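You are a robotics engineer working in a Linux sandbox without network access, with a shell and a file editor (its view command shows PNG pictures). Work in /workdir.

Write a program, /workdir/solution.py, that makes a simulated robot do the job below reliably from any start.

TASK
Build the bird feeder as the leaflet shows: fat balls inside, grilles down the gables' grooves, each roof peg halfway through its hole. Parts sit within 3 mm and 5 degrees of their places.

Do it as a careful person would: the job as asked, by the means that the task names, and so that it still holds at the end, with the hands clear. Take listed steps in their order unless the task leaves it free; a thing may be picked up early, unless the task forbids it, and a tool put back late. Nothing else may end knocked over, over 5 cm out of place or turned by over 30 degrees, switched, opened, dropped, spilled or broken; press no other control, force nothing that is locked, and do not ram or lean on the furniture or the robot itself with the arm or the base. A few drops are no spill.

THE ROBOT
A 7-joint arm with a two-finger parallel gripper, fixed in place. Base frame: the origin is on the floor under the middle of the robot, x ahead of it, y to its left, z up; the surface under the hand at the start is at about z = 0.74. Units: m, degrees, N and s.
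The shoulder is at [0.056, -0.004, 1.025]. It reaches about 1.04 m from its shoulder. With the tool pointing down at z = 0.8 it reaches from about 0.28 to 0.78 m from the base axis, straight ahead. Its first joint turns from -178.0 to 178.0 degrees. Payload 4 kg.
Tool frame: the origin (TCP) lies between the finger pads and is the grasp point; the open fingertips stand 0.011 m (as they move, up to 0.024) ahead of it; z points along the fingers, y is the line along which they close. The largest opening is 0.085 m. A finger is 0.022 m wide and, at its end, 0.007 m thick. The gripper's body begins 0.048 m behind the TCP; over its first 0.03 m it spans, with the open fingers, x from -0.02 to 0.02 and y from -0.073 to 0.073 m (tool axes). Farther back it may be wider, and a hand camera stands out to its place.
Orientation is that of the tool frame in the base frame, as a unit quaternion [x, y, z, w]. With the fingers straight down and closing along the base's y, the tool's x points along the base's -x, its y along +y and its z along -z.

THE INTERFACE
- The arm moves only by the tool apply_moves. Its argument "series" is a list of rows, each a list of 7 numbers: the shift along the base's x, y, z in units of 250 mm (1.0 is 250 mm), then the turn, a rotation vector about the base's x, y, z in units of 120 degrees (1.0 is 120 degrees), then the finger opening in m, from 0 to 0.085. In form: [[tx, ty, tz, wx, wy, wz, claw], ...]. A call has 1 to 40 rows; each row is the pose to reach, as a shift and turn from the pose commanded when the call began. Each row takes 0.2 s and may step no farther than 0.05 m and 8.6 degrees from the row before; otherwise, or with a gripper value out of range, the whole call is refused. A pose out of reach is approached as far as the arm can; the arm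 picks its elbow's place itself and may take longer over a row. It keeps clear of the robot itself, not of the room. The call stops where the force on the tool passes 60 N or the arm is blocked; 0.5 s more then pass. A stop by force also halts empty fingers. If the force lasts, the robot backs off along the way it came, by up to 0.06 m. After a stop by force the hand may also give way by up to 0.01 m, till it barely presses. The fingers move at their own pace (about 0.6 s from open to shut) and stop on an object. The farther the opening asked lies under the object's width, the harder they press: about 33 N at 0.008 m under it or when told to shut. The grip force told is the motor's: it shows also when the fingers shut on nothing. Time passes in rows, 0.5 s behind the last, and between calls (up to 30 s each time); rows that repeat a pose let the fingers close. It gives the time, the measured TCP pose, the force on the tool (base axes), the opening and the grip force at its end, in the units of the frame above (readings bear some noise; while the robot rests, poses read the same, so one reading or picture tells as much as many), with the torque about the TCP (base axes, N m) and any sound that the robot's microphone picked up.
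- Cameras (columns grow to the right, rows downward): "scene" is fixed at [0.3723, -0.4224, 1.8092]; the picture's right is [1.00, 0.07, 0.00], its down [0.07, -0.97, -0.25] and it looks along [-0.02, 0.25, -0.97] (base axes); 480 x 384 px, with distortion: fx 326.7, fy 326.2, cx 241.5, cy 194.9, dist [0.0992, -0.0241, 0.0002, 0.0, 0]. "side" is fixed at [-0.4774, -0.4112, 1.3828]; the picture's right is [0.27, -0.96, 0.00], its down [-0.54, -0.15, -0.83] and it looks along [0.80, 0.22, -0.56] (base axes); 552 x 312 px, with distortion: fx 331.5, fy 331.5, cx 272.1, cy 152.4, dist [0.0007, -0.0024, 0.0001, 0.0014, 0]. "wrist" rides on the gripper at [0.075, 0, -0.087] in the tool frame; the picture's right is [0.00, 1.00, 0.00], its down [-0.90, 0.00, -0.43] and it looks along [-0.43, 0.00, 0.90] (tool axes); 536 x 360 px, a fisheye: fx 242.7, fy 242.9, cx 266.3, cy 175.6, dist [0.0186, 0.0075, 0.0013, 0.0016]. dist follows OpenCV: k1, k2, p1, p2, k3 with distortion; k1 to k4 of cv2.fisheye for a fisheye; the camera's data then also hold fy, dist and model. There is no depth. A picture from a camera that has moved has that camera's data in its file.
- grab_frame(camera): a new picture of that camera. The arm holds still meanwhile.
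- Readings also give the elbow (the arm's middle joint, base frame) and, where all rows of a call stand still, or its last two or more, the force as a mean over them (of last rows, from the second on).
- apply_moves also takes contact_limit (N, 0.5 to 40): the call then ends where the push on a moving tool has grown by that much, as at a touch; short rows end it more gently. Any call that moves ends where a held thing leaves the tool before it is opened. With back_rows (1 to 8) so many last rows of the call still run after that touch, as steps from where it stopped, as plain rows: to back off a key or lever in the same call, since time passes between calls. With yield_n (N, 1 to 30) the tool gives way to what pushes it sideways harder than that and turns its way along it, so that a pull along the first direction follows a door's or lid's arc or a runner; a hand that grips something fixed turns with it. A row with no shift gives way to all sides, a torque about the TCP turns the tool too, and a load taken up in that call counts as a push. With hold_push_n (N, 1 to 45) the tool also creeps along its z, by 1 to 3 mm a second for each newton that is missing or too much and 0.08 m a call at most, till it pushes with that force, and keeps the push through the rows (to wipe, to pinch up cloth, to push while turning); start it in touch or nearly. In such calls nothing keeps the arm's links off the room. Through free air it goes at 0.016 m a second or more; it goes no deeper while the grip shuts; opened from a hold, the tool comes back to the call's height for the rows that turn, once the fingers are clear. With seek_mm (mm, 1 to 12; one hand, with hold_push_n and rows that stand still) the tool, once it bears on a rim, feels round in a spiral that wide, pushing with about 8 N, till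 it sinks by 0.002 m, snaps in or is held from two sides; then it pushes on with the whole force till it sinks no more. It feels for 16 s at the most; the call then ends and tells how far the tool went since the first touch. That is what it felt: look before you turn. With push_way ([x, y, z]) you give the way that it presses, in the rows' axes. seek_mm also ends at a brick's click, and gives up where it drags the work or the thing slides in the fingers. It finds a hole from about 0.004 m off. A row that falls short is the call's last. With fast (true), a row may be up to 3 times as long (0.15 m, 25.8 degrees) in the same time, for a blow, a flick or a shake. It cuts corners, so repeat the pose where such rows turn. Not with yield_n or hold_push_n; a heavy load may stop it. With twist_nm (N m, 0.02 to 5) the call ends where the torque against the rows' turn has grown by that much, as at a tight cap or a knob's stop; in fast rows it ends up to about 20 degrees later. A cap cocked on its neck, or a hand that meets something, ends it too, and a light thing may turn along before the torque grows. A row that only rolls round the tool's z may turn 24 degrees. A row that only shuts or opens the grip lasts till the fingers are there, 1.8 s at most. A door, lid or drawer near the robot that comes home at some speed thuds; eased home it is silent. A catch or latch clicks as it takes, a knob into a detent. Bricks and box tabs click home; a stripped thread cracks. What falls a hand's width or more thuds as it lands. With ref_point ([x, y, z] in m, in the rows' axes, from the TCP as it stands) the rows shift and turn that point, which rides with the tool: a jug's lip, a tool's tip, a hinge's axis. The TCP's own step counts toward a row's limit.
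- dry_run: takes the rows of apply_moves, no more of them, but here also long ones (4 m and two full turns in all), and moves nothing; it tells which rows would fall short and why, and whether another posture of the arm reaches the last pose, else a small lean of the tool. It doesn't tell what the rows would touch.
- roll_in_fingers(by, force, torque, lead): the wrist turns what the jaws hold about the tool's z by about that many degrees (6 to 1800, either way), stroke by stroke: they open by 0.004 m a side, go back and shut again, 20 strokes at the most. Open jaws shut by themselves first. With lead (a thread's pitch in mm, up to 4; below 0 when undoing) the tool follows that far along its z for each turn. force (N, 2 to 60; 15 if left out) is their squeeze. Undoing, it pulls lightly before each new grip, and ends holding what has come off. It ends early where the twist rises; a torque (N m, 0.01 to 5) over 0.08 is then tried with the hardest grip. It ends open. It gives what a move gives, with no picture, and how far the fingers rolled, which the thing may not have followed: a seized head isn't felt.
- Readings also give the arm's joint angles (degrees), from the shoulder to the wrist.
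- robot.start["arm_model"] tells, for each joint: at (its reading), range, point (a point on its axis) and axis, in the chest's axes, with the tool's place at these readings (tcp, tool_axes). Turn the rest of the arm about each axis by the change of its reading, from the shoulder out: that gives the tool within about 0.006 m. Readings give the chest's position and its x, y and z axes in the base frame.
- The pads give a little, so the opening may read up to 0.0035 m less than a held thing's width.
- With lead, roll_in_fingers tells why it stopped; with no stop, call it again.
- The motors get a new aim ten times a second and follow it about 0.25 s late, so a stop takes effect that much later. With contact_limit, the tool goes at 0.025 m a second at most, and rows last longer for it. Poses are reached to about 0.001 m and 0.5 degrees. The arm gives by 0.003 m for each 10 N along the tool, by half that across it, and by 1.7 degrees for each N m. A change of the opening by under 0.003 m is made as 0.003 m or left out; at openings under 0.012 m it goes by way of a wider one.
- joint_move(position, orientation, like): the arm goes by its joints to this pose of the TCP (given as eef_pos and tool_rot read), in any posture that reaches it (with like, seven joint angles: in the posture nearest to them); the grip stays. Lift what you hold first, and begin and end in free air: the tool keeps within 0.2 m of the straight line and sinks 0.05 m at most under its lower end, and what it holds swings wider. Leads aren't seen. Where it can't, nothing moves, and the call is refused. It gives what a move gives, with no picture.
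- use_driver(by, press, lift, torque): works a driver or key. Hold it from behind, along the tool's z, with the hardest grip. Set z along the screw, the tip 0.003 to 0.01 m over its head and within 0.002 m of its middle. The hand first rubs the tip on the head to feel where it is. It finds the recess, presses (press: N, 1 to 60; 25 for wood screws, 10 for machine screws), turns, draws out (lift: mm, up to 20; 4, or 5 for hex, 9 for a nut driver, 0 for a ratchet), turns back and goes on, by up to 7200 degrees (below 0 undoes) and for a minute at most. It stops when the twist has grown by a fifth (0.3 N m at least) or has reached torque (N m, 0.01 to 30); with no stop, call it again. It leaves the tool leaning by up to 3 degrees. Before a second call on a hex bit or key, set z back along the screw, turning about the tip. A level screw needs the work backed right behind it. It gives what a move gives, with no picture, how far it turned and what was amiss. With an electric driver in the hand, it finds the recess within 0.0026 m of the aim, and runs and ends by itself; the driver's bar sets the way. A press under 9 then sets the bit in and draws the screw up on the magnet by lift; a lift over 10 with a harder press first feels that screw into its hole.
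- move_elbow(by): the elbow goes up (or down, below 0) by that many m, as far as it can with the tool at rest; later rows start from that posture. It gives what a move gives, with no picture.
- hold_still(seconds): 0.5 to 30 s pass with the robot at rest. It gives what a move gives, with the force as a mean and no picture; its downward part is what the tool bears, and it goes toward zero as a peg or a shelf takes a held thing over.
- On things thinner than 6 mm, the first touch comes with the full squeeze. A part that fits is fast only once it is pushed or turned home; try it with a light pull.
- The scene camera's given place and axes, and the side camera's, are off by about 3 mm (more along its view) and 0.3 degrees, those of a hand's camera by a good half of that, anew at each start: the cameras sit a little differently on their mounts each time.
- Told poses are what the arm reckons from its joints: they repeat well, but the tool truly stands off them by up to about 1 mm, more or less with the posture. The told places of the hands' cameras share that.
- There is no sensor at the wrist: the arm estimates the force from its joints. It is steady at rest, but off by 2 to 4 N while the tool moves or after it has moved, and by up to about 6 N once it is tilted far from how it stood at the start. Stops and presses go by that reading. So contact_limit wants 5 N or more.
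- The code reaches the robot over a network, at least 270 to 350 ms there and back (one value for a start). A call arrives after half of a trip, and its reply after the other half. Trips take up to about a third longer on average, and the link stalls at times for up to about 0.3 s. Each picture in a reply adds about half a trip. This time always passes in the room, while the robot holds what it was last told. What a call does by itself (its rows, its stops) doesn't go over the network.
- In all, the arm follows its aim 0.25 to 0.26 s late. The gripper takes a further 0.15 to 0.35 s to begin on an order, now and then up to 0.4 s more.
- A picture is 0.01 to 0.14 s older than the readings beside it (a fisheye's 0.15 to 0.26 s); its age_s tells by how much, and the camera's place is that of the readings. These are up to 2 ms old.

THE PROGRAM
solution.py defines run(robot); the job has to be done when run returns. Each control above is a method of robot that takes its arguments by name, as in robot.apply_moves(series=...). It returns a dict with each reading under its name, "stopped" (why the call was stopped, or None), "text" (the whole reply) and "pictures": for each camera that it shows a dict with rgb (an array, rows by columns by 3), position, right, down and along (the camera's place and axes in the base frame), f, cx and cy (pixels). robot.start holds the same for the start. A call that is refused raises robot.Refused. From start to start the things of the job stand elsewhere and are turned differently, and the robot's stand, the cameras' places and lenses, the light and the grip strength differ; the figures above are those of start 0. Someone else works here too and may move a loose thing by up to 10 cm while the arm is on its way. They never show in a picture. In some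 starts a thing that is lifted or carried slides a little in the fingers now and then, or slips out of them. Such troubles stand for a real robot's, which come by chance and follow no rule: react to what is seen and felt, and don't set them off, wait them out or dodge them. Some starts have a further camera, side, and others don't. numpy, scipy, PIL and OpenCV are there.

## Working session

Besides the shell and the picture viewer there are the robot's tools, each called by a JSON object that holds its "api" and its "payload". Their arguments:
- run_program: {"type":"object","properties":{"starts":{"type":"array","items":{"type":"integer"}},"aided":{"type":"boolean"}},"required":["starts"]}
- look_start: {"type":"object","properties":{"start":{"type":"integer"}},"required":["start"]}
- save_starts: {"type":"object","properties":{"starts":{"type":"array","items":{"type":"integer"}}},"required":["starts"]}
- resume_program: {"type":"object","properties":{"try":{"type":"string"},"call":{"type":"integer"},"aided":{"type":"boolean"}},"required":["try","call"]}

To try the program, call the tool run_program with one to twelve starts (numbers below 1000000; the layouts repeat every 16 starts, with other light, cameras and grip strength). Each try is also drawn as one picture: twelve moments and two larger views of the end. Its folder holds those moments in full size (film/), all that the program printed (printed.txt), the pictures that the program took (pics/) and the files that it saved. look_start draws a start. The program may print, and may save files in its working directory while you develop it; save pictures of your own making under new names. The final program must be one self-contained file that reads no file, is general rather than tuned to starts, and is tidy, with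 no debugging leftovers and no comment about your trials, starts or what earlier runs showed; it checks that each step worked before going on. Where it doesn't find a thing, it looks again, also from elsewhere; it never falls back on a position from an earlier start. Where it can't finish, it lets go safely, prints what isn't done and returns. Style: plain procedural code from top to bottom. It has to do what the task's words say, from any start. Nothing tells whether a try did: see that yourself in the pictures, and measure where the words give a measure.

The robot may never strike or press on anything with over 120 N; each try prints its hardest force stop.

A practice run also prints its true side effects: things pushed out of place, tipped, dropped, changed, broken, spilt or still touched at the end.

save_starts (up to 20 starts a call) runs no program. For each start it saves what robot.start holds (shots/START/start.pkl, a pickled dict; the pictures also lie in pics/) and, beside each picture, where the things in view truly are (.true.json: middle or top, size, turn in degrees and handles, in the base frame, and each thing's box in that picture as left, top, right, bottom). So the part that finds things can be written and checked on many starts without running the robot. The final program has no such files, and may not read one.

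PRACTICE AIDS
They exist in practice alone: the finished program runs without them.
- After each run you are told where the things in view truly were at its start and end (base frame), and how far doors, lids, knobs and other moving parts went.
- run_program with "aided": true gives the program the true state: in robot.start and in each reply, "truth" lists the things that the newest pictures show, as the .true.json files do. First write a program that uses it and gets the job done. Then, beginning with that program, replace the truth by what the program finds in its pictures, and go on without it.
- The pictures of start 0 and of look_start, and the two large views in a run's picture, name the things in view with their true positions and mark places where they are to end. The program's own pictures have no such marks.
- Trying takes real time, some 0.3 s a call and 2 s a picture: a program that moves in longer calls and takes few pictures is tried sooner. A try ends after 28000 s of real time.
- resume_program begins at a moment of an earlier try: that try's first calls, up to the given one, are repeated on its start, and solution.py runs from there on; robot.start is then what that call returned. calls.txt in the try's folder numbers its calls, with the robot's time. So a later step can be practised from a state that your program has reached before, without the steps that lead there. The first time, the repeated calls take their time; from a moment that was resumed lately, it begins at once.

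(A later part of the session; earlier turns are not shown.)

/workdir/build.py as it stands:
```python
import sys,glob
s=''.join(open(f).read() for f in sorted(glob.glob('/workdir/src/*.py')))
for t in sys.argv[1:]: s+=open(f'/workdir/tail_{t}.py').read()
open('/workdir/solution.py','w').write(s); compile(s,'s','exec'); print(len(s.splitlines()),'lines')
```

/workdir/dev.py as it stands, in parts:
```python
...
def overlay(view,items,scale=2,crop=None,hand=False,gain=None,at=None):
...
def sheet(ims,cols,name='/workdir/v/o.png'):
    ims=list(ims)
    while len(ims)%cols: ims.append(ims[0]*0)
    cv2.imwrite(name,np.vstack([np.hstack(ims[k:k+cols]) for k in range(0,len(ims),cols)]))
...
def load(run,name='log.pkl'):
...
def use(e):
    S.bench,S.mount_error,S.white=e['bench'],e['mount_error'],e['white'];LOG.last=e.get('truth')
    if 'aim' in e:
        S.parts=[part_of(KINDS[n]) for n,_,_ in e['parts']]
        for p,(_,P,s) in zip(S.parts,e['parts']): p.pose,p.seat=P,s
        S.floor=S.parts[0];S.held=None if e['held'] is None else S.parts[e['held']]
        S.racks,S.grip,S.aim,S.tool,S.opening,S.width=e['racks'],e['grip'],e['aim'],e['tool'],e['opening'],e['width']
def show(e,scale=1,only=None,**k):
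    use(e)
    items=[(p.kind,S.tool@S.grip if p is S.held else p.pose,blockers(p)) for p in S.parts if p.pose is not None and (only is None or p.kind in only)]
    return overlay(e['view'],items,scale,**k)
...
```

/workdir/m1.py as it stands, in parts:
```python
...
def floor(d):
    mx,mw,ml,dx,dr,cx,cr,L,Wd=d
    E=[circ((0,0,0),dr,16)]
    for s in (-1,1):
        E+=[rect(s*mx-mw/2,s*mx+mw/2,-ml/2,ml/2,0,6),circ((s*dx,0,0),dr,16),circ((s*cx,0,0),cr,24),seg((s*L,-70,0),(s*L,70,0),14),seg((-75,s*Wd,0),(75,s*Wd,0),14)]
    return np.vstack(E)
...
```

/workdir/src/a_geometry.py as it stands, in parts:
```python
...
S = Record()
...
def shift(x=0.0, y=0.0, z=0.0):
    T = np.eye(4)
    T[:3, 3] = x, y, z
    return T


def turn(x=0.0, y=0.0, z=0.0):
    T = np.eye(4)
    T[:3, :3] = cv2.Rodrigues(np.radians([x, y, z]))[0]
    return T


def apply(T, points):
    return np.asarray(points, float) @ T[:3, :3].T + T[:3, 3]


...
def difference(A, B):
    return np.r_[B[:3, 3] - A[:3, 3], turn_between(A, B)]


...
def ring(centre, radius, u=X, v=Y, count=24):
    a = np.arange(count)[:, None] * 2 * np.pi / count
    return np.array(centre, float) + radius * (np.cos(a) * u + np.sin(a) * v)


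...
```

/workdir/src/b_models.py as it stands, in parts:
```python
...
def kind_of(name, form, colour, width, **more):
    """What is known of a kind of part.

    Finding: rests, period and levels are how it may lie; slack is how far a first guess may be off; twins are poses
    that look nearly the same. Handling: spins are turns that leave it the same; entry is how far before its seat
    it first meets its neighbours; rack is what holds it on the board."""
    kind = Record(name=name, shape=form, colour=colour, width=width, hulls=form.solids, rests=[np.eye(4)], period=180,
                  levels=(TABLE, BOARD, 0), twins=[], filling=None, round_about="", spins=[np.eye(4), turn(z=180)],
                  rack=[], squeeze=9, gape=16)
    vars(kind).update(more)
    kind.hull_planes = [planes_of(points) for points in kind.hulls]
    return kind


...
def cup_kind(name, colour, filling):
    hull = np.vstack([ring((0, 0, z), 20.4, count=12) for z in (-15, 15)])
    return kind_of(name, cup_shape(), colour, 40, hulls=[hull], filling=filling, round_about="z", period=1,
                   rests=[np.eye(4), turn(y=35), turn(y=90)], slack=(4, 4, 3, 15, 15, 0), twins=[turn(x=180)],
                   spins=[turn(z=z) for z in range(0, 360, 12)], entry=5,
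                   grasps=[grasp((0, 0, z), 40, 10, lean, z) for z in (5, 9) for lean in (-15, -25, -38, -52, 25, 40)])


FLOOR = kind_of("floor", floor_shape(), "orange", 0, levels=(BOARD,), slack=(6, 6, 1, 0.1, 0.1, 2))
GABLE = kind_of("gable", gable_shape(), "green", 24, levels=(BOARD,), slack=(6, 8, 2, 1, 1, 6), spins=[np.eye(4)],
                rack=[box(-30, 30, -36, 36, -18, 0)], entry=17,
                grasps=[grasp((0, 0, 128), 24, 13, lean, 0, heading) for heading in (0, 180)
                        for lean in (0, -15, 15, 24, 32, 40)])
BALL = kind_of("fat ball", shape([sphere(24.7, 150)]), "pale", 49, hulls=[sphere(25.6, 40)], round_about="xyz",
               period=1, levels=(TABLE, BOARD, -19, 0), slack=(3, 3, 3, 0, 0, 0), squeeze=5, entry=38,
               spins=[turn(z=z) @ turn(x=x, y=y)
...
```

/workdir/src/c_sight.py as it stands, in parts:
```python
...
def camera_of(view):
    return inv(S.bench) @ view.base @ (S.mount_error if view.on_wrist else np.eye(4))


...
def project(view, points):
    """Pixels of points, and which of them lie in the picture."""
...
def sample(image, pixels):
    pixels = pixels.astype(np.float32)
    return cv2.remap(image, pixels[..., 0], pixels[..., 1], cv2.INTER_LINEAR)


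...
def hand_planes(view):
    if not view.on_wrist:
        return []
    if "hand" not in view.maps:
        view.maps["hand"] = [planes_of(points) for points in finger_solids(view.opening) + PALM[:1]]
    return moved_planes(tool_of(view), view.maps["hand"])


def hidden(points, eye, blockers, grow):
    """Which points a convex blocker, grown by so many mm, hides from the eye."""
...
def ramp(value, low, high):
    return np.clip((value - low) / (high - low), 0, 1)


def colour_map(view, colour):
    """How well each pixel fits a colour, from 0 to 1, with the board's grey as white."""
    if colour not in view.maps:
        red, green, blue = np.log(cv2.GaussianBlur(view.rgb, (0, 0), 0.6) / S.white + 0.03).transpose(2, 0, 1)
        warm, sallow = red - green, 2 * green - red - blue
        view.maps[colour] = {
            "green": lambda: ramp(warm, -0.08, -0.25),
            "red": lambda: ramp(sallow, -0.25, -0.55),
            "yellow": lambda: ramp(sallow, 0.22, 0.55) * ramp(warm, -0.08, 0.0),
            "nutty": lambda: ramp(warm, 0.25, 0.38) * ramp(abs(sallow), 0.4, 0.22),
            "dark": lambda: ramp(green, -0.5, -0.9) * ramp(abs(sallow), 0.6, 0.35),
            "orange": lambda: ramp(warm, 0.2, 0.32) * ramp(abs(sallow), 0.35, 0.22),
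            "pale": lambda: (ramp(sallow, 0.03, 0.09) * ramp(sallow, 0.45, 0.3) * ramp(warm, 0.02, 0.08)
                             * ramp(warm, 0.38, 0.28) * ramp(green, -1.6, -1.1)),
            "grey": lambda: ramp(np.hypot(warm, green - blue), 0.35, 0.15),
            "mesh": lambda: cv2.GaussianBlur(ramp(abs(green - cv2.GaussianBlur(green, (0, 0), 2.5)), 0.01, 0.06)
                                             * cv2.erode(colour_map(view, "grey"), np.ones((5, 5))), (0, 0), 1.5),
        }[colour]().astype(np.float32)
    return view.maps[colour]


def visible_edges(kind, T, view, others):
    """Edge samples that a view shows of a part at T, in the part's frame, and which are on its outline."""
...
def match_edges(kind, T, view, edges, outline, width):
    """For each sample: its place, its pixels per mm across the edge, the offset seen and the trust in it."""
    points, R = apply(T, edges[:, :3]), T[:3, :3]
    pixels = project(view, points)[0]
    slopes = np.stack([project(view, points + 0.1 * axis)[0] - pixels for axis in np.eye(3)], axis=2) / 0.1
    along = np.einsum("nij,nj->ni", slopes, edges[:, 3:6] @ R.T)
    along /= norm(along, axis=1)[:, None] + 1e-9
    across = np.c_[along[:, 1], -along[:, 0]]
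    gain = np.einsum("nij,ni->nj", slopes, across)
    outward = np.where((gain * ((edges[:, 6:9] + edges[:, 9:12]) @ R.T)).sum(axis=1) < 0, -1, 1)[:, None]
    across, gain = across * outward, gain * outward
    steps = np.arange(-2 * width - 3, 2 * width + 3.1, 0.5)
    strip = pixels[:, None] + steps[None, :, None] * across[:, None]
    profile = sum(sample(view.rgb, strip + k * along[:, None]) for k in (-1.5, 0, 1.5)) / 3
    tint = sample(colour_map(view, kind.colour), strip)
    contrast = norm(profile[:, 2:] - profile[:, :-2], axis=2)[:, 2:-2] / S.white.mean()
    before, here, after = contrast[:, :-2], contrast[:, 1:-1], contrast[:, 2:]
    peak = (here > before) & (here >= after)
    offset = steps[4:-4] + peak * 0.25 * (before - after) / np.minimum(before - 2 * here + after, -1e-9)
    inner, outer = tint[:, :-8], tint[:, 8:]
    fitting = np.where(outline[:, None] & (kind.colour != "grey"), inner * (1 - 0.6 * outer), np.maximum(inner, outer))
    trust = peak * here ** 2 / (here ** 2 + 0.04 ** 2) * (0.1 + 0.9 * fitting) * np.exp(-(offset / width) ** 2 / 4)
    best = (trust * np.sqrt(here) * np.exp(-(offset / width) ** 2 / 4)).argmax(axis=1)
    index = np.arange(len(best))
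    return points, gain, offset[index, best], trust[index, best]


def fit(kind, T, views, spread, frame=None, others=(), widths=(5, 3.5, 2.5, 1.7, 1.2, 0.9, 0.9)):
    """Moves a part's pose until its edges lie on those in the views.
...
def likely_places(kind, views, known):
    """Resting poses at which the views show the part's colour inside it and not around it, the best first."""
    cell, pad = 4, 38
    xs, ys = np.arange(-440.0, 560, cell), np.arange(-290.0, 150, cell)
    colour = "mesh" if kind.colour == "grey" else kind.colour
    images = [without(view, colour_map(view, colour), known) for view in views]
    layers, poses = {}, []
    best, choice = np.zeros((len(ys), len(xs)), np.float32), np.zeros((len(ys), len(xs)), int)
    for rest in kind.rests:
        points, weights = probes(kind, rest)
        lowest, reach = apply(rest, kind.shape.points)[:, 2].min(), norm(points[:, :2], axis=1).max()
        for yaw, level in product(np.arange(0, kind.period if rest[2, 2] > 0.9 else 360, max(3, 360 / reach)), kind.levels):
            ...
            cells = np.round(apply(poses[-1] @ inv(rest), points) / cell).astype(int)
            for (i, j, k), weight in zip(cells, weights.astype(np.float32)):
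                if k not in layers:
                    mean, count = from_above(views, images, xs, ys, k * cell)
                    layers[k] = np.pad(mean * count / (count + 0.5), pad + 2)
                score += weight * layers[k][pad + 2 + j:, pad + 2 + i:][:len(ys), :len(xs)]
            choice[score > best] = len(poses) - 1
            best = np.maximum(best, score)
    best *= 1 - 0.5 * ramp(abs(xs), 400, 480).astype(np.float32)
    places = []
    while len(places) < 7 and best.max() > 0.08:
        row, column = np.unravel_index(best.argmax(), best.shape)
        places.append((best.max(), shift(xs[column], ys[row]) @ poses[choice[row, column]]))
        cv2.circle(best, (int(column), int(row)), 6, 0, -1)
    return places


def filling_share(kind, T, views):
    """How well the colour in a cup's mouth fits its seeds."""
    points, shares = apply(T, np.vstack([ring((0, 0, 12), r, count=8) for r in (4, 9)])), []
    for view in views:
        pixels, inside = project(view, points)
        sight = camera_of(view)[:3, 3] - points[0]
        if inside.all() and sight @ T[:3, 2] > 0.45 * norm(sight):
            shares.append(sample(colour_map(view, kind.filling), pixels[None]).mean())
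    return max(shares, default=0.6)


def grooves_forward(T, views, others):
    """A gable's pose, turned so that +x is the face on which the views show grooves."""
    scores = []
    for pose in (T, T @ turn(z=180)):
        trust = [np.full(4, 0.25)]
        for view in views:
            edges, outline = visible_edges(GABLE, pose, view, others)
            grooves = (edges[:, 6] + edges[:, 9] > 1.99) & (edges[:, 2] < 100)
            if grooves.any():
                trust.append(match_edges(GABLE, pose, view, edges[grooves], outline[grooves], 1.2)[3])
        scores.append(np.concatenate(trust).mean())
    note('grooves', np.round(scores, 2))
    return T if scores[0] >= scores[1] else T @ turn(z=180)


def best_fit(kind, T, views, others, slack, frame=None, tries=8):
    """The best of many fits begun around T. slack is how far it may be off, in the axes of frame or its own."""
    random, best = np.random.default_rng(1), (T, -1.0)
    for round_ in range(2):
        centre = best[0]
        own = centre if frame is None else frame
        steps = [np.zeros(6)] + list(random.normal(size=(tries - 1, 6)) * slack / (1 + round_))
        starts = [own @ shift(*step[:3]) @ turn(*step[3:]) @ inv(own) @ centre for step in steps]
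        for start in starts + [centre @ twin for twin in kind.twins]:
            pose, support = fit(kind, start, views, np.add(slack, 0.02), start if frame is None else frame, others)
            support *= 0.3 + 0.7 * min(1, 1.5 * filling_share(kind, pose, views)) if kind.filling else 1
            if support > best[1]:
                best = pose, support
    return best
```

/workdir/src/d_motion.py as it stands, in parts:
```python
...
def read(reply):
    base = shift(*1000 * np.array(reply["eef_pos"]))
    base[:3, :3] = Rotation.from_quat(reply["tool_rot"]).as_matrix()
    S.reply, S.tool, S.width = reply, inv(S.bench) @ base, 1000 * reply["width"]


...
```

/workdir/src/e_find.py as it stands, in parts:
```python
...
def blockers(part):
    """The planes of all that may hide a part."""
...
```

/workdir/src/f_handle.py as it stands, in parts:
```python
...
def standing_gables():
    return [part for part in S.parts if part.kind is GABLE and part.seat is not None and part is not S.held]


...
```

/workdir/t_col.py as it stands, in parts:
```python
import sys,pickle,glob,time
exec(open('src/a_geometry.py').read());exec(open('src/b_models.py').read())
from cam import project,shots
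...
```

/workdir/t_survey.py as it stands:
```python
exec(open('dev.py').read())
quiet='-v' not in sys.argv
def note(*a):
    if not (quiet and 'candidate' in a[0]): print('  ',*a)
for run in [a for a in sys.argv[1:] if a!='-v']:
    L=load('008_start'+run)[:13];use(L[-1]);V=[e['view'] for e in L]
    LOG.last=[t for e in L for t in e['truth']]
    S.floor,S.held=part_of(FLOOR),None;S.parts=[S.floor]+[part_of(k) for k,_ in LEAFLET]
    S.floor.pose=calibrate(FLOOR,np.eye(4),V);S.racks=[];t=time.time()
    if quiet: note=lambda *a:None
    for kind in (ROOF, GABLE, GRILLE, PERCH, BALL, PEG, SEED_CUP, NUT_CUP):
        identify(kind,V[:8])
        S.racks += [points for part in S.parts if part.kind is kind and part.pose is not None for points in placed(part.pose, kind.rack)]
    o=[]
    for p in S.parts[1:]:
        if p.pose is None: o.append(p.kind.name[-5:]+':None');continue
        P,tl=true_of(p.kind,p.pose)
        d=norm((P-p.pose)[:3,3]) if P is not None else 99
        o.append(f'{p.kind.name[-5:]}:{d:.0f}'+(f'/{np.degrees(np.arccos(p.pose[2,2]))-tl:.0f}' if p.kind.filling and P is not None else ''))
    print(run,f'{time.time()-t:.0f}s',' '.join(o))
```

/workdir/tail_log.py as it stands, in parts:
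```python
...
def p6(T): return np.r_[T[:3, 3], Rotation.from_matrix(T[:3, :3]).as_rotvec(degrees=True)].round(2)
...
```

```bash
cd /workdir; python - <<'E'
s=open('src/c_sight.py').read()
a=s.index('def filling_share');b=s.index('def grooves_forward')
s=s[:a]+'''def cup_agreement(kind, T, views, others):
    """How well the views show a cup's colour on its wall and bottom, and its seeds in its mouth."""
    disc = np.vstack([ring((0, 0, 0), r, count=r) for r in (5, 11)])
    wall = np.vstack([ring((0, 0, z), 20, count=14) for z in (-9, 0, 9)])
    points = apply(T, np.vstack([disc + 12 * Z, disc - 15 * Z, wall]))
    normals = np.vstack([0 * disc + Z, 0 * disc - Z, wall * (0.05, 0.05, 0)]) @ T[:3, :3].T
    mouth, total, weight = np.arange(len(points)) < len(disc), 0.0, 0.1
    for view in views:
        eye, (pixels, inside) = camera_of(view)[:3, 3], project(view, points)
        square = ramp(((eye - points) * normals).sum(axis=1) / norm(eye - points, axis=1), 0.25, 1)
        square *= inside & ~hidden(points, eye, hand_planes(view) + list(others), 0)
        seen = [sample(colour_map(view, colour), pixels[None])[0] for colour in (kind.filling, kind.colour)]
        total, weight = total + square @ np.where(mouth, *seen), weight + square.sum()
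    return total / weight


'''+s[b:]
s=s.replace("support *= 0.3 + 0.7 * min(1, 1.5 * filling_share(kind, pose, views)) if kind.filling else 1","support *= cup_agreement(kind, pose, views, others) if kind.filling else 1")
s=s.replace("    best *= 1 - 0.5 * ramp(abs(xs), 400, 480).astype(np.float32)\n","")
s=s.replace("np.arange(-440.0, 560, cell)","np.arange(-440.0, kind.reach, cell)")
open('src/c_sight.py','w').write(s)
s=open('src/b_models.py').read()
s=s.replace("rack=[], squeeze=9, gape=16)","reach=420, rack=[], squeeze=9, gape=16)")
s=s.replace("squeeze=5, entry=38,","reach=560, squeeze=5, entry=38,")
s=s.replace("twins=[turn(x=180)],\n","\n                   twins=[turn(x=180)] + [turn(*a * way) for a in (45, 95) for way in ring((0, 0, 0), 1, count=6)],\n").replace("0), \n","0),\n")
open('src/b_models.py','w').write(s)
E
(python t_survey.py 0 101 104 105 106 107 > /tmp/a.txt 2>&1 &  python t_survey.py 111 113 114 118 119 125 > /tmp/b.txt 2>&1; wait); cat /tmp/a.txt /tmp/b.txt; python build.py log
```

```text
0 47s gable:2 gable:2  ball:3  ball:3  ball:5 perch:2 perch:2 d cup:5/8 t cup:3/7 rille:2 rille:2 roof:1 f peg:2 f peg:2
101 45s gable:1 gable:1  ball:0  ball:2  ball:1 perch:2 perch:2 d cup:3/1 t cup:2/-2 rille:2 rille:15 roof:1 f peg:3 f peg:4
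104 47s gable:2 gable:2  ball:2  ball:2  ball:2 perch:2 perch:3 d cup:4/1 t cup:1/-0 rille:1 rille:2 roof:2 f peg:3 f peg:2
105 54s gable:2 gable:2  ball:1  ball:0  ball:2 perch:1 perch:1 d cup:3/2 t cup:1/3 rille:1 rille:1 roof:1 f peg:1 f peg:1
106 49s gable:4 gable:3  ball:3  ball:3  ball:2 perch:4 perch:4 d cup:4/2 t cup:3/2 rille:2 rille:3 roof:3 f peg:5 f peg:5
107 35s gable:2 gable:1  ball:1  ball:2  ball:1 perch:1 perch:2 d cup:2/4 t cup:1/9 rille:2 rille:1 roof:1 f peg:2 f peg:2
111 40s gable:2 gable:1  ball:1  ball:2  ball:0 perch:1 perch:1 d cup:2/4 t cup:None rille:8 rille:2 roof:1 f peg:2 f peg:2
113 47s gable:1 gable:0  ball:1  ball:1  ball:1 perch:1 perch:1 d cup:3/3 t cup:1/3 rille:3 rille:1 roof:1 f peg:2 f peg:2
114 47s gable:1 gable:1  ball:1  ball:1  ball:1 perch:1 perch:1 d cup:2/1 t cup:1/1 rille:1 rille:2 roof:0 f peg:3 f peg:3
118 50s gable:1 gable:1  ball:2  ball:0  ball:1 perch:2 perch:1 d cup:4/5 t cup:1/2 rille:2 rille:2 roof:0 f peg:2 f peg:1
119 48s gable:2 gable:2  ball:2  ball:2  ball:2 perch:2 perch:2 d cup:2/3 t cup:3/-2 rille:1 rille:2 roof:1 f peg:3 f peg:1
125 38s gable:3 gable:3  ball:2  ball:2  ball:2 perch:2 perch:4 d cup:3/2 t cup:4/4 rille:1 rille:2 roof:3 f peg:5 f peg:4
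1213 lines
```

{"api": "run_program", "payload": {"starts": [0], "aided": true}}

```text
start 0: the program ran to its end; ended at 584 s after 300 calls; force stops 0; side effects: none; picture: runs/009_start0/film.png
truly, at the start (base frame, m): green gable middle [0.651, -0.12, 0.832], turned -135.0 degrees; wire grille middle [0.565, -0.071, 0.792], turned -135.0 degrees; short roof peg middle [0.242, -0.246, 0.767], turned -135.0 degrees; long perch middle [0.357, -0.131, 0.767], turned -135.0 degrees; sunflower seed cup middle [0.675, -0.054, 0.767], turned -81.0 degrees; green gable middle [0.601, -0.17, 0.832], turned 45.0 degrees; wire grille middle [0.526, -0.033, 0.792], turned -135.0 degrees; short roof peg middle [0.21, -0.214, 0.767], turned -135.0 degrees; long perch middle [0.325, -0.099, 0.767], turned -135.0 degrees; peanut cup middle [0.4, 0.03, 0.767], turned 1.0 degrees; fat ball middle [0.152, -0.279, 0.781], turned -135.0 degrees; fat ball middle [0.063, -0.31, 0.776], turned 135.0 degrees; fat ball middle [-0.01, -0.402, 0.776], turned 77.0 degrees; red feeder roof middle [0.194, -0.477, 0.78], turned -45.0 degrees; joinery board middle [0.357, -0.251, 0.759], turned -135.0 degrees; feeder floor middle [0.396, -0.29, 0.776], turned -135.0 degrees
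truly, at the end (base frame, m): green gable middle [0.651, -0.12, 0.832], turned -135.0 degrees; wire grille middle [0.565, -0.071, 0.792], turned -135.0 degrees; short roof peg middle [0.242, -0.246, 0.767], turned -135.0 degrees; long perch middle [0.443, -0.336, 0.793], turned -135.0 degrees; sunflower seed cup middle [0.675, -0.054, 0.767], turned -81.0 degrees; green gable middle [0.458, -0.227, 0.838], turned 44.0 degrees; wire grille middle [0.526, -0.033, 0.792], turned -135.0 degrees; short roof peg middle [0.21, -0.214, 0.767], turned -135.0 degrees; long perch middle [0.35, -0.243, 0.793], turned -135.0 degrees; peanut cup middle [0.399, 0.03, 0.767], turned 1.0 degrees; fat ball middle [0.396, -0.29, 0.797], turned -136.0 degrees; fat ball middle [0.433, -0.253, 0.797], turned 44.0 degrees; fat ball middle [0.359, -0.327, 0.797], turned 137.0 degrees; red feeder roof middle [0.194, -0.477, 0.78], turned -45.0 degrees; feeder floor middle [0.396, -0.29, 0.776], turned -135.0 degrees; joinery board middle [0.357, -0.251, 0.759], turned -135.0 degrees
eal_run(Spy(robot))
         ~~~~~~~~^^^^^^^^^^^^
  File "solution.py", line 1162, in run
    if fit_one(kind, seat):
       ~~~~~~~^^^^^^^^^^^^
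  File "solution.py", line 1136, in fit_one
    raise Trouble(f"no way to grip the {kind.name}")
<run_path>.Trouble: no way to grip the sunflower seed cup
```

```bash
cd /workdir; grep -v candidate runs/009_start0/log.txt | cut -c1-170 | head -150
```

```text
[3/1] floor [0.1 -1.27 1.99 0.01 -0.02 0.3] 0.73950566771774
[27/13] calibrated [-1.03 0.37 0.49 -0.05 0. -0.35] [-0.04 -0.8 1.65 0.01 -0.26 0.36]
[27/13] found roof [274.75 -10.71 15.02 0.05 0.7 89.62] vs truth [0.5 -0.6 1.] yaw -0 tilt 0
[27/13] found gable [-231.22 63.09 -7.85 0.43 0.59 0.19] vs truth [-0.9 -0.2 -1.4] yaw -180 tilt 0
[27/13] found gable [-301.99 62.77 -6.52 1.77 -0.31 178.92] vs truth [-1. -0.9 -0.] yaw 179 tilt 0
[27/13] found grille [-287.96 -88.96 15.16 0.28 -0.67 0.75] vs truth [-13. -2.6 -0.8] yaw 1 tilt 0
[27/13] found grille [-273.78 -31.97 16.37 1.2 -0.87 -0.24] vs truth [1.6 -0. 0.4] yaw 0 tilt 0
[27/13] found perch [-85.91 -139.34 -9.73 0.44 -0. 179.99] vs truth [0.5 -1.8 -0.7] yaw -180 tilt 0
[27/13] found perch [-86.06 -184.8 -9.79 0.  0.45 -0.37] vs truth [0.6 -2. -0.8] yaw -0 tilt 0
[27/13] found fat ball [162.69 -180.2  7.4  0.  0.  0.] vs truth [-0.3 -1. 2.4] yaw 0 tilt 0
[27/13] found fat ball [247.39 -221.5  2.97 0.  0.  0.] vs truth [-0.3 -0.8 3.] yaw 90 tilt 0
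[27/13] found fat ball [363.25 -209.07 4.11 0.  0.  0.] vs truth [-1.1 -1.2 4.1] yaw 148 tilt 0
[27/13] found roof peg [76.71 -185.83 -8.31 -0.36 0. 179.48] vs truth [0.7 -2.1 0.7] yaw 180 tilt 0
[27/13] found roof peg [76.92 -140.68 -8.73 0.  -0.02 0.31] vs truth [0.7 -2.2 0.3] yaw 1 tilt 0
[27/13] found sunflower seed cup [-366.69 36.56 -13.39 1.48 -8.7 -0.11] vs truth [-1.9 2.2 -4.4] yaw -54 tilt 0
[27/13] found peanut cup [-230.02 -223.4 -8.03 -3.57 -4.57 0.14] vs truth [1.1 -3.2 1.] yaw -135 tilt 0
[27/13] ===== gable [-88. 0. 0.] call 27 real 68 cpu 38 clock 54.6
[32/15] located gable [-228.99 61.78 -6.74 -0.13 -0.18 -0.37] 0.5 0.42 vs truth [1.3 -1.5 -0.2] yaw 180 tilt 0
[32/15] grooves [0.71 0.02]
[32/15] plan 3.7 [359.63 0.18 -0.13] [360. -0. 0.] 40
[34/16] last look [0.39 -0.11 -0.16 0.03 0.12 0.02] 0.54 vs truth [1.7 -1.6 -0.4] yaw 180 tilt 0
[37/16] gripped 24.1 29.4 [0.34 -0.17 -0.26 -0.15 -0.16 -0.34]
[40/17] grip [-0.42 -0.49 -0.43 0.07 -0.07 0.19] 0.29 [-0.42 -0.31 -0.48 -0.15 -0.05 0.5] 0.3 vs truth [1.8 -1.9 -0.7] yaw 180 tilt 0
[40/17] site [0.7 -0.31 0.01 -0. -0. -0.05] 0.68
[41/17]   close_in 6 [0.1 -0.41 0.22 0.02 0.06 0.17] 0.4
[42/17]   close_in 4.5 [0.24 -0.27 0.02 0.02 0.06 -0.29] 0.3
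[43/17]   close_in 3.5 [-0.82 0.23 -0.28 0.02 0.06 0.32] 1.15
[44/17]   close_in 2.8 [0.03 -0.2 -0.58 0.02 0.06 -0.29] 0.31
[45/17]   close_in 2.2 [-0.26 -0.34 -0.68 0.02 0.06 0.17] 0.58
[46/17]   close_in 1.8 [0.81 0.57 0.32 -0.17 -0.1 -0.19] 1.16
[47/17]   close_in 1.5 [-0.32 0.15 0.12 -0.07 -0.15 -0.19] 0.15
[48/17]  !! stopped in row 8: the force on the tool changed by as much as was asked; the commanded pose now lies on the row's line, as far along as the tool got [] [-0.6,
[48/17] put 0 16.18 [-0.4 -0.22 -16.18 -0.11 -0.25 -0.19] [-0.6, -0.2, -0.2] True
[50/18] grip [-0.38 -0.58 -0.51 0.12 -0.06 0.18] 0.31 [-0.48 -0.45 -0.64 -0.07 -0.15 0.44] 0.31 vs truth [1.3 -1.9 -0.1] yaw -180 tilt 0
[50/18] site [-0.11 -0.17 0. -0. -0. 0.01] 0.69
[51/18]   close_in 6 [-0.48 -0.56 -0.16 -0.12 -0.11 -0.19] 0.95
[52/18]   close_in 4.5 [0.02 0.5 0.64 0.22 0.12 0.18] 1.19
[53/18]   close_in 3.5 [0.22 -0.99 -0.26 0.18 0.01 0.18] 0.58
[54/18]   close_in 2.8 [0.16 0.78 0.04 -0.21 -0.32 -0.29] 1.16
[55/18]   close_in 2.2 [-0.48 -0.42 -0.06 -0.26 0.45 0.28] 2.14
[56/18]   close_in 1.8 [0.16 0.36 -0.36 0.07 0.06 -0.29] 0.6
[57/18]   close_in 1.5 [0.02 0.5 0.94 0.18 0.01 0.32] 1.04
[58/18]  !! stopped in row 7: the force on the tool changed by as much as was asked; the commanded pose now lies on the row's line, as far along as the tool got [] [-0.9,
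[58/18] put 1 16.16 [-0.13 -0.51 -16.16 0.18 0.01 0.18] [-0.9, 0.0, 1.3] True
[60/18]   close_in 6 [-0.84 -0.63 1.24 0.07 0.06 0.18] 1.16
[61/18]   close_in 4.5 [0.93 -0.42 0.04 0.07 0.06 -0.34] 0.92
[62/18]   close_in 3.5 [-0.56 0.22 -0.26 -0.17 -0.21 0.07] 0.25
[63/18]  !! stopped in row 8: the force on the tool changed by as much as was asked; the commanded pose now lies on the row's line, as far along as the tool got [] [-0.4,
[63/18] put 2 16.26 [-0.41 0.06 -16.26 -0.02 -0.15 0.07] [-0.4, -0.1, 1.5] True
[65/19] grip [-0.31 -0.65 -0.45 0.14 -0.03 0.16] 0.3 [-0.34 -0.74 -0.63 0.06 -0.09 0.5] 0.3 vs truth [1.3 -1.6 -0.5] yaw 180 tilt 0
[65/19] site [-0.02 0.21 -0.02 -0. -0.01 -0.02] 0.68
[66/19]   close_in 6 [-0.53 -0.74 0.26 0. -0.19 0.04] 0.74
[67/19]   close_in 4.5 [0.19 0.24 0.06 0. -0.19 0.04] 0.75
[68/19]   close_in 3.5 [0.33 0.1 0.36 -0.09 0.47 0.04] 0.98
[69/19]   close_in 2.8 [-0.1 0.1 -0.04 0. -0.19 0.04] 0.44
[70/19]   close_in 2.2 [0.04 0.1 -0.64 0. -0.19 0.04] 0.58
[71/19]   close_in 1.8 [0.33 0.1 0.66 0.28 0.19 0.04] 0.9
[72/19]   close_in 1.5 [-0.46 -0.67 0.16 -0.48 0.14 0.04] 2.16
[73/19]  !! stopped in row 8: the force on the tool changed by as much as was asked; the commanded pose now lies on the row's line, as far along as the tool got [] [-0.5,
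[73/19] put 3 15.84 [-0.31 -0.83 -15.84 -0.48 0.14 0.04] [-0.5, -0.3, 1.3] True
[75/19]   close_in 6 [-0.3 -0.1 0.16 0. -0.19 0.04] 0.24
[76/19]   close_in 4.5 [-0.66 -0.03 0.36 0. -0.19 0.04] 0.16
[77/19]  !! stopped in row 10: the force on the tool changed by as much as was asked; the commanded pose now lies on the row's line, as far along as the tool got [] [-0.1
[77/19] put 4 16.24 [-0.16 -0.27 -16.24 0. -0.19 0.04] [-0.1, -0.9, 1.3] True
[79/19]   close_in 6 [0.12 -0.08 0.16 0.28 0.19 0.04] 0.81
[80/19]   close_in 4.5 [-0.44 -0.36 -0.34 -0.1 -0.14 0.04] 0.65
[81/19]   close_in 3.5 [-0.23 -0.29 0.46 0. -0.19 0.04] 0.41
[82/19]   close_in 2.8 [0.41 0.49 -0.04 -0.1 -0.14 0.04] 0.84
[83/19]   close_in 2.2 [-0.02 -0.5 -0.14 -0.09 0.47 0.04] 1.52
[84/19]   close_in 1.8 [-0.37 0.56 0.06 -0.1 -0.14 0.04] 0.28
[85/19]  !! stopped in row 8: the force on the tool changed by as much as was asked; the commanded pose now lies on the row's line, as far along as the tool got [] [-0.2,
[85/19] put 5 16.14 [-0.23 -0.59 -16.14 0. -0.19 0.04] [-0.2, 0.0, 1.2] True
[87/20] grip [-0.29 -0.86 -0.5 0.23 -0.02 0.21] 0.3 [-0.26 -1.06 -0.7 0.22 -0.06 0.58] 0.31 vs truth [1.3 -1.9 -0.6] yaw 180 tilt 0
[87/20] site [0.31 -0.03 0.03 -0. -0. 0.04] 0.66
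[88/20]   close_in 6 [-0.44 -0.27 0.34 -0.02 -0.16 0.12] 0.34
[89/20]   close_in 4.5 [0.27 0.29 -0.16 -0.02 -0.16 0.12] 0.79
[90/20]   close_in 3.5 [0.41 -0.28 -0.86 0.01 0.2 -0.24] 0.37
[91/20]   close_in 2.8 [-0.08 -0.49 -0.36 0.01 0.2 -0.24] 0.88
[92/20]   close_in 2.2 [-0.65 -0.06 0.14 0.01 0.2 0.23] 1.28
[93/20]   close_in 1.8 [-0.01 -0.14 0.04 0.03 -0.05 -0.13] 0.19
[94/20]  !! stopped in row 7: the force on the tool changed by as much as was asked; the commanded pose now lies on the row's line, as far along as the tool got [] [-0.6,
[94/20] put 6 15.86 [0.13 -0.16 -15.86 0.13 -0.1 -0.13] [-0.6, 0.4, 0.6] True
[96/20]   close_in 6 [-0.8 -0.06 0.94 0.09 -0.2 -0.13] 0.35
[97/20]   close_in 4.5 [0.9 0.07 -0.26 0.03 -0.05 -0.13] 1.1
[98/20]   close_in 3.5 [-0.51 0.08 0.04 -0.35 0.23 0.38] 1.57
[99/20]   close_in 2.8 [-0.44 -0.28 -0.36 -0.02 -0.16 -0.13] 0.35
[100/20]   close_in 2.2 [0.62 -0.21 0.84 0.37 0.18 -0.13] 0.83
[101/20]   close_in 1.8 [-0.09 -0.35 -0.56 -0.02 -0.16 -0.13] 0.57
[102/20]   close_in 1.5 [0.27 0.42 0.24 -0.35 0.23 0.38] 0.76
[105/20]  !! stopped in row 9: the force on the tool changed by as much as was asked; the commanded pose now lies on the row's line, as far along as the tool got [] [0.1,
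[105/20] put 7 -0.74 [-0.09 -0.23 0.74 -0.1 0.25 0.23] [0.1, -0.5, 0.5] True
[109/21] site [-0.09 -0.09 -0.03 -0. -0. -0.06] 0.69
[109/21]  gable [0.96 -0.02 -0.79 0.06 -0.04 -0.35] 0.41
[109/21] FITTED gable [1.6 0.7] 0.42 [-87.81 -0.24 -1.54 -0.07 0.49 -0.48] TRUE [-89.2 1.7 -0.5] yaw 179 tilt 0 floor [-0.8 2. 0.]
[109/21] ===== gable [88. 0. 0.] call 109 real 175 cpu 40 clock 202.4
[114/23] located gable [-299.87 62.17 -5.79 0.13 0.15 179.8] 0.35 0.54 vs truth [1.1 -1.5 0.7] yaw -180 tilt 0
[135/33] found gable [-302.23 63.45 -9.38 0.5  0.59 178.55] vs truth [-1.2 -0.2 -2.9] yaw 179 tilt 0
[140/35] located gable [-299.57 61.92 -6.02 0.14 0.18 179.82] 0.37 0.53 vs truth [1.4 -1.8 0.5] yaw -180 tilt 0
[161/45] found gable [-301.97 63.25 -9.48 0.47 0.51 178.59] vs truth [-1. -0.4 -3.] yaw 179 tilt 0
[166/47] located gable [-299.8 61.8 -5.7  0.04 0.21 179.8] 0.35 0.52 vs truth [1.2 -1.9 0.8] yaw -180 tilt 0
[172/50] found gable [-299.92 62.05 -6.4 -0.11 0.06 -0.47] vs truth [1.1 -1.6 0.1] yaw -0 tilt 0
[172/50] ===== fat ball [0. 0. 21.] call 172 real 263 cpu 52 clock 339.7
[176/52] located fat ball [162.13 -180.89 5.92 -0.  0.  0.] 0.62 0.63 vs truth [-0.9 -1.7 0.9] yaw 0 tilt 0
[176/52] plan 0.0 [270. -0. 0.] [270. -0. 0.] 65
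[178/53] last look [-0.45 -0.3 -0.33 -0. -0. -0.01] 0.68 vs truth [-1.3 -2. 0.6] yaw 0 tilt 0
[181/53] gripped 47.6 8.9 [-0.6 -0.3 0.88 -0.3 0.12 -0.04]
[184/54] grip [-0.37 -0.38 -0.29 0.1 -0.19 -0.01] 0.43 [-0.55 -0.57 -0.16 0.09 -3.82 -0.2] 0.46 vs truth [-0.1 -2.9 -0.3] yaw 90 tilt 1
[184/54] site [-1.22 -0.49 -0.25 -0. 0.01 0.02] 0.65
[184/54]  gable [-0.07 -0.47 -1.39 0.02 0.06 -0.26] 0.36
[185/54]   close_in 6 [-0.73 -0.11 -0.27 0.25 -0.06 -0.34] 0.74
[186/54]   close_in 4.5 [0.19 -0.33 0.43 -0.2 0.12 0.28] 0.5
[187/54]   close_in 3.5 [-0.8 0.52 -0.47 -0.09 0.17 0.28] 1.05
[188/54]   close_in 2.8 [0.26 -0.4 -0.17 0.25 -0.06 -0.34] 0.44
[189/54]   close_in 2.2 [0.54 0.58 0.73 -0.33 -0.17 0.17] 0.78
[190/54]   close_in 1.8 [-0.73 -0.54 0.33 -0.22 -0.13 0.07] 0.95
[191/54]   close_in 1.5 [-0.17 0.16 -0.77 0.12 0.25 0.18] 0.41
[194/54]  !! stopped in row 8: the force on the tool changed by as much as was asked; the commanded pose now lies on the row's line, as far along as the tool got [] [-0.1
[194/54] put 0 -0.93 [0.26 0.27 0.93 0.16 0.15 0.07] [-0.1, 0.5, 0.5] True
[198/55] site [0.04 -0.41 -0.14 -0. 0.01 0.1] 0.65
[198/55]  gable [-0.25 -0.43 -1.31 0.02 -0.19 -0.3] 0.39
[198/55] FITTED fat ball [0.1 0.] 0.6 [-0.1 0.08 20.93 0.05 0. 0.3] TRUE [-0.8 2. 21.] yaw -1 tilt 2 floor [-0.8 2. 0.]
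[198/55] ===== fat ball [-52. 0. 21.] call 198 real 303 cpu 53 clock 388.9
[202/57] located fat ball [246.3 -221.84 2.19 0.  0.  -0.] 0.61 0.56 vs truth [-1.3 -1.2 2.2] yaw 90 tilt 0
[202/57] plan 10.2 [270. -0. 0.] [180. 24. 0.] 65
[204/58] last look [-0.21 -0.06 -0.63 -0.01 0. 0.01] 0.58 vs truth [-1.5 -1.2 1.6] yaw 90 tilt 0
[207/58] gripped 47.6 8.7 [0.02 0.31 -0.05 0.1 0.05 0.09]
[210/59] grip [0.52 -0.69 0.04 0.18 -0.36 -0.02] 0.59 [0.46 -0.82 0.13 0.16 -3.38 -0.12] 0.62 vs truth [0. -1.4 0.6] yaw -180 tilt 24
[210/59] site [0.5 -0.64 -0.34 -0.01 -0. -0.28] 0.72
[210/59]  gable [-0.26 -0.12 -1.21 -0.03 -0.25 -0.25] 0.31
[211/59]   close_in 6 [-0.96 0.01 -0.04 -0.28 -0.18 0.09] 0.88
[212/59]   close_in 4.5 [0.94 -0.5 -0.24 0.17 0.26 0.14] 0.9
[213/59]   close_in 3.5 [-0.61 -0.49 0.06 0.03 0.2 0.17] 0.9
[214/59]   close_in 2.8 [0.1 0.07 -0.24 -0.24 -0.13 -0.45] 0.21
[217/59]  !! stopped in row 8: the force on the tool changed by as much as was asked; the commanded pose now lies on the row's line, as far along as the tool got [] [-0.7
[217/59] put 0 0.44 [-0.04 -0.82 -0.44 -0.25 -0.22 -0.29] [-0.7, -1.0, 0.3] True
[221/60] site [0.05 0.14 -0.07 -0.01 -0. 0.09] 0.82
[221/60]  gable [-0.14 0.09 -1.26 -0.08 0.08 -0.27] 0.52
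[221/60] FITTED fat ball [1.7 0.] 0.75 [-51.13 0.69 22.27 0.07 0.01 0.5] TRUE [-53.1 2.3 21.] yaw 179 tilt 23 floor [-0.8 2. 0.]
[221/60] ===== fat ball [52. 0. 21.] call 221 real 343 cpu 54 clock 436.9
[225/62] located fat ball [361.98 -209.1  2.1  0.  0.  -0.] 0.61 0.67 vs truth [-2.4 -1.3 2.1] yaw 148 tilt 0
[225/62] plan 1.2 [270. -0. 0.] [330. -0. 0.] 65
[227/63] last look [-0.41 -0.55 -0.73 -0. 0. -0.] 0.62 vs truth [-2.8 -1.8 1.4] yaw 148 tilt 0
[230/63] gripped 47.6 10.1 [-0.18 -0.62 -0.34 -0.02 -0.25 -0.03]
[233/64] grip [-0.74 -0.42 1.28 0.14 -0.37 0.] 0.44 [-1.01 -0.6 1.72 0.16 -3.32 -0.05] 0.52 vs truth [0.7 -2.5 0.3] yaw -122 tilt 0
[233/64] site [0.38 0.61 0.24 -0.01 -0. 0.14] 0.64
[233/64]  gable [-0.22 -0.28 -1.02 -0.03 -0.1 -0.46] 0.46
[234/64]   close_in 6 [-0.61 -0.78 -0.21 0.12 0.12 -0.05] 0.99
[235/64]   close_in 4.5 [-0.04 -0.08 0.89 -0.35 -0.1 -0.04] 0.3
[236/64]   close_in 3.5 [-0.32 -0.08 -1.01 0.39 -0.09 -0.06] 0.32
[237/64]   close_in 2.8 [0.18 -0.01 -0.11 0.1 0.28 -0.05] 0.06
```

```bash
cd /workdir; grep -v candidate runs/009_start0/log.txt | grep -v close_in | grep -v '!!' | cut -c1-170 | tail -32; cat > t1.py <<'E'
exec(open('dev.py').read())
L=load('009_start0')
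a=show(L[17],2.6,only=[GABLE,FLOOR],crop=(760,760),at=(-88,0,60))
use(L[22]);b=overlay(L[21]['view'],[(GABLE,shift(-299.87,62.17,-5.79)@turn(z=179.8))],2.6,crop=(760,760))
sheet([a,b],2)
E
python t1.py
```

```text
[257/69] site [0.47 0.43 0.4 -0.01 -0. -0.09] 0.46
[257/69]  gable [0. -0.48 -1.03 -0.02 0.17 -0.54] 0.23
[266/69] put 0 -0.93 [-0.24 -0.61 0.93 0.15 -0.44 0.04] [-1.1, -0.4, 1.7] True
[270/70] site [0.02 0.08 -0.07 -0.01 0. 0.2] 0.5
[270/70]  gable [-0.01 -0.3 -1.05 -0.06 0.07 -0.63] 0.23
[270/70] FITTED perch [1.3 1.4] 0.67 [0.06 65.82 15.68 2.19 -0.15 179.7] TRUE [-1.2 67.7 17.] yaw -0 tilt 0 floor [-0.8 2. 0.]
[270/70] ===== perch [0. -66. 17.] call 270 real 426 cpu 57 clock 528.3
[274/72] located perch [-85.4 -184.85 -9.82 -0.  0.32 -0.3] 0.65 0.6 vs truth [1.2 -2. -0.8] yaw -0 tilt 0
[274/72] plan 3.7 [359.7 -0.32 -0.] [360. -0. 0.] 26
[277/73] last look [-0.07 -0.41 0.53 -0. -0.08 -0.04] 0.71 vs truth [1.2 -2.4 -0.3] yaw -0 tilt 0
[280/73] gripped 9.6 32.5 [-0.03 -0.59 -0.54 -0.13 -0.08 -0.07]
[283/74] grip [0.48 -0.4 -0.6 0.16 0.51 0.46] 0.61 [-0.05 -0.48 -1.95 0.04 0.96 0.53] 0.63 vs truth [0.5 -2.4 -0.1] yaw 180 tilt 0
[283/74] site [-0.28 0.07 0.17 0. -0. 0.19] 0.45
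[283/74]  gable [0.08 -0.08 -0.97 -0.08 0.16 -0.45] 0.23
[292/74] put 0 -0.69 [0.33 -0.12 0.69 -0.12 -0.07 -0.11] [-1.1, -0.1, 0.7] True
[296/75] site [0.43 -0.25 -0.04 0. -0. -0.33] 0.47
[296/75]  gable [-0.06 -0.18 -1. -0.07 0.1 -0.45] 0.15
[296/75] FITTED perch [1. 1.2] 0.7 [-0.36 -66.14 16.12 -1.81 0.13 -179.74] TRUE [-1.8 -63.8 17.] yaw -0 tilt 0 floor [-0.8 2. 0.]
[296/75] ===== sunflower seed cup [-132. 0. 11.] call 296 real 473 cpu 57 clock 573.8
[300/77] located sunflower seed cup [-363.91 32.  -9.92 -1.14 0.3 -0.3] 0.61 0.5 vs truth [0.9 -2.3 -0.9] yaw -54 tilt 0
[300/77] Traceback (most recent call last):
 File "solution.py", line 1210, in run
 try: real_run(Spy(robot))
   ~~~~~~~~^^^^^^^^^^^^
 File "solution.py", line 1162, in run
 if fit_one(kind, seat):
  ~~~~~~~^^^^^^^^^^^^
 File "solution.py", line 1136, in fit_one
 raise Trouble(f"no way to grip the {kind.name}")
<run_path>.Trouble: no way to grip the sunflower seed cup

[300/77] END real 481 cpu 59 clock 583.6
```

View /workdir/v/o.png

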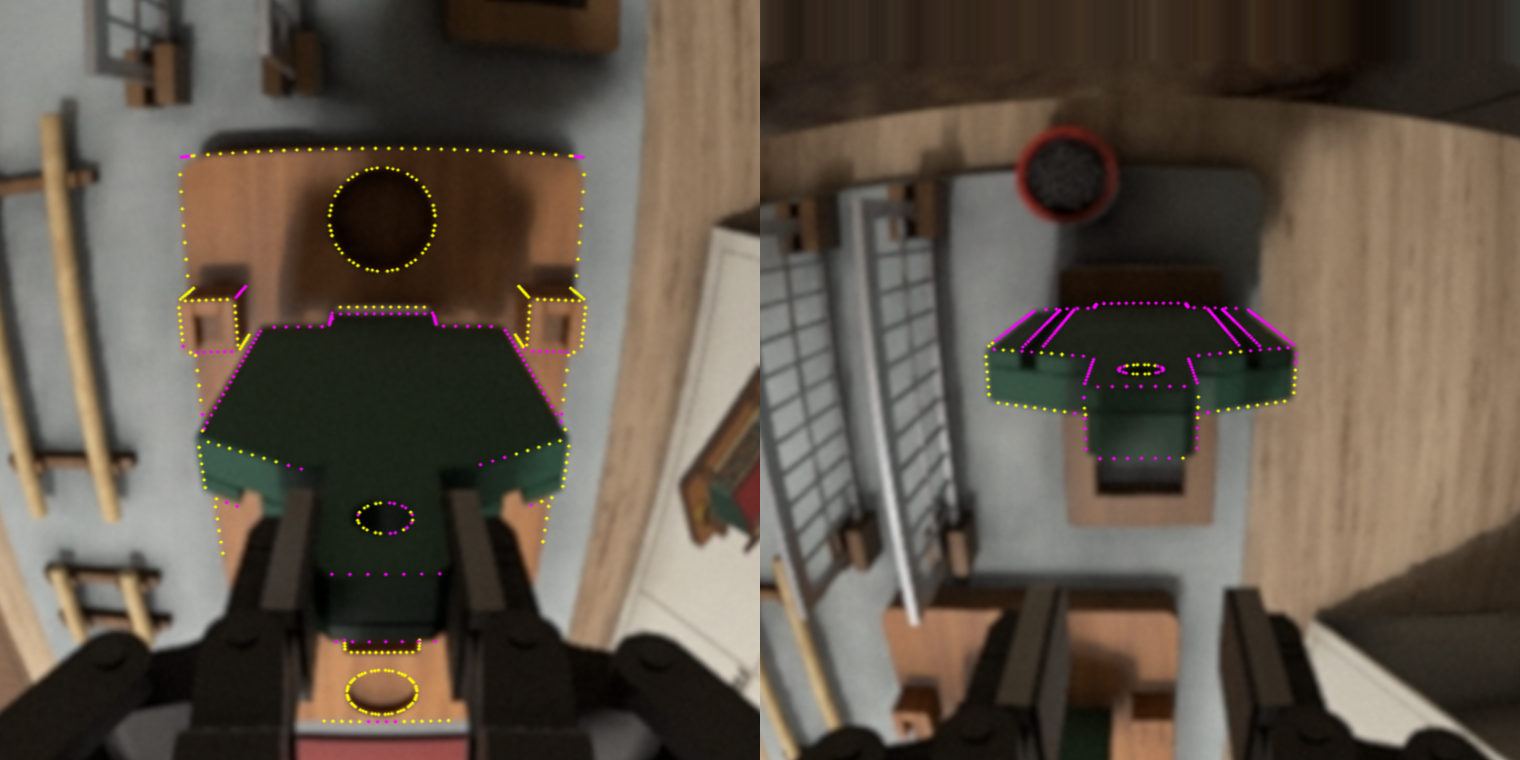

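```bash
cd /workdir; python - <<'E'
s=open('src/c_sight.py').read()
s=s.replace("""    tint = sample(colour_map(view, kind.colour), strip)
""","""    tint = sample(colour_map(view, kind.colour), strip)
    deeper = sample(colour_map(view, kind.colour), strip[:, :-8] - 2 * across[:, None])
""").replace("inner, outer = tint[:, :-8], tint[:, 8:]","inner, outer = np.maximum(tint[:, :-8], deeper), tint[:, 8:]")
s=s.replace('"green": lambda: ramp(warm, -0.08, -0.25),','"green": lambda: ramp(warm - 0.1 * ramp(green, -1.0, -1.6), -0.08, -0.22),')
open('src/c_sight.py','w').write(s)
E
cat > t2.py <<'E'
exec(open('dev.py').read())
from collections import defaultdict
L=load('009_start0')
e=L[17];use(e);v=e['view'];uv=project(v,apply(S.tool@S.grip,[(-8,0,50),(-8,30,80),(0,30,100)]))[0];print(sample(v.rgb,uv[None])/S.white,S.white)
R=defaultdict(list)
for i,e in enumerate(L):
    use(e)
    if not standing_gables(): continue
    g=standing_gables()[0];v=e['view']
    F,s=fit(FLOOR,S.floor.pose,[v],(2,2,1,.1,.1,.5),None,blockers(S.floor))
    if s<.45 or norm(camera_of(v)[:3,3]-(-88,0,70))>330: continue
    G,sg=fit(GABLE,F@g.seat,[v],(.3,.3,.01,.01,.01,.3),F@g.seat,blockers(g),NARROW)
    G2,sg2=fit(GABLE,F@g.seat,[v],(1,1,2,.3,.3,.5),F@g.seat,blockers(g),NARROW)
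    print(i,camera_of(v)[:3,3].round(),round(s,2),p6(F),round(sg,2),difference(F@g.seat,G2))
    ed,o=visible_edges(GABLE,G,v,blockers(g));pts,gain,off_,tr=match_edges(GABLE,G,v,ed,o,1.5)
    for a,gn,f,t,oo in zip(ed,gain,off_,tr,o):
        if t>.4:
            p=a[:3]-a[3:6]*(a[:3]@a[3:6]);R[(*p.round().astype(int).tolist(),*abs(a[3:6]).round(1).tolist(),bool(oo))].append((f/norm(gn),*gn/norm(gn),f))
for k in sorted(R):
    if len(R[k])>12: print(k,len(R[k]),np.median(R[k],axis=0))
E
python t2.py
```

```text
[[[0.19 0.22 0.15]
  [0.17 0.21 0.14]
  [0.24 0.31 0.24]]] [155.18 156.78 153.53]
20 [-163.   -0.  269.] 0.72 [-0.21 -0.03  0.39 -0.05 -0.03 -0.42] 0.64 [ 0.87 -0.23 -2.   -0.06  0.26 -0.36]
21 [-339.   63.  265.] 0.61 [ 0.7  -0.15 -0.03 -0.08 -0.03 -0.4 ] 0.68 [ 0.11 -1.7   0.8   0.07 -0.   -0.06]
24 [-302.  103.  265.] 0.67 [-0.47 -0.62  0.33 -0.06 -0.08 -0.63] 0.56 [ 0.84 -0.31 -0.46 -0.02  0.11  0.11]
25 [-341.   63.  265.] 0.62 [ 0.78 -0.14 -0.18 -0.07 -0.04 -0.3 ] 0.71 [ 0.15 -1.49  0.93  0.01  0.   -0.05]
26 [-19. -90. 275.] 0.74 [ 0.19  1.11  0.11 -0.04 -0.04 -0.38] 0.57 [-0.26 -0.07 -1.02  0.11 -0.21 -0.13]
27 [-190.  -60.  264.] 0.47 [ 1.94 -1.86  0.3  -0.05 -0.03 -0.39] 0.0 [0. 0. 0. 0. 0. 0.]Traceback (most recent call last):
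  File "/workdir/t2.py", line 15, in <module>
    ed,o=visible_edges(GABLE,G,v,blockers(g));pts,gain,off_,tr=match_edges(GABLE,G,v,ed,o,1.5)
                                                               ~~~~~~~~~~~^^^^^^^^^^^^^^^^^^^^
  File "/workdir/src/c_sight.py", line 122, in match_edges
    profile = sum(sample(view.rgb, strip + k * along[:, None]) for k in (-1.5, 0, 1.5)) / 3
              ~~~^^^^^^^^^^^^^^^^^^^^^^^^^^^^^^^^^^^^^^^^^^^^^^^^^^^^^^^^^^^^^^^^^^^^^^
  File "/workdir/src/c_sight.py", line 122, in <genexpr>
    profile = sum(sample(view.rgb, strip + k * along[:, None]) for k in (-1.5, 0, 1.5)) / 3
                  ~~~~~~^^^^^^^^^^^^^^^^^^^^^^^^^^^^^^^^^^^^^^
  File "/workdir/src/c_sight.py", line 40, in sample
    return cv2.remap(image, pixels[..., 0], pixels[..., 1], cv2.INTER_LINEAR)
           ~~~~~~~~~^^^^^^^^^^^^^^^^^^^^^^^^^^^^^^^^^^^^^^^^^^^^^^^^^^^^^^^^^
cv2.error: OpenCV(4.12.0) /io/opencv/modules/imgproc/src/imgwarp.cpp:1703: error: (-215:Assertion failed) !_map1.empty() in function 'remap'
```

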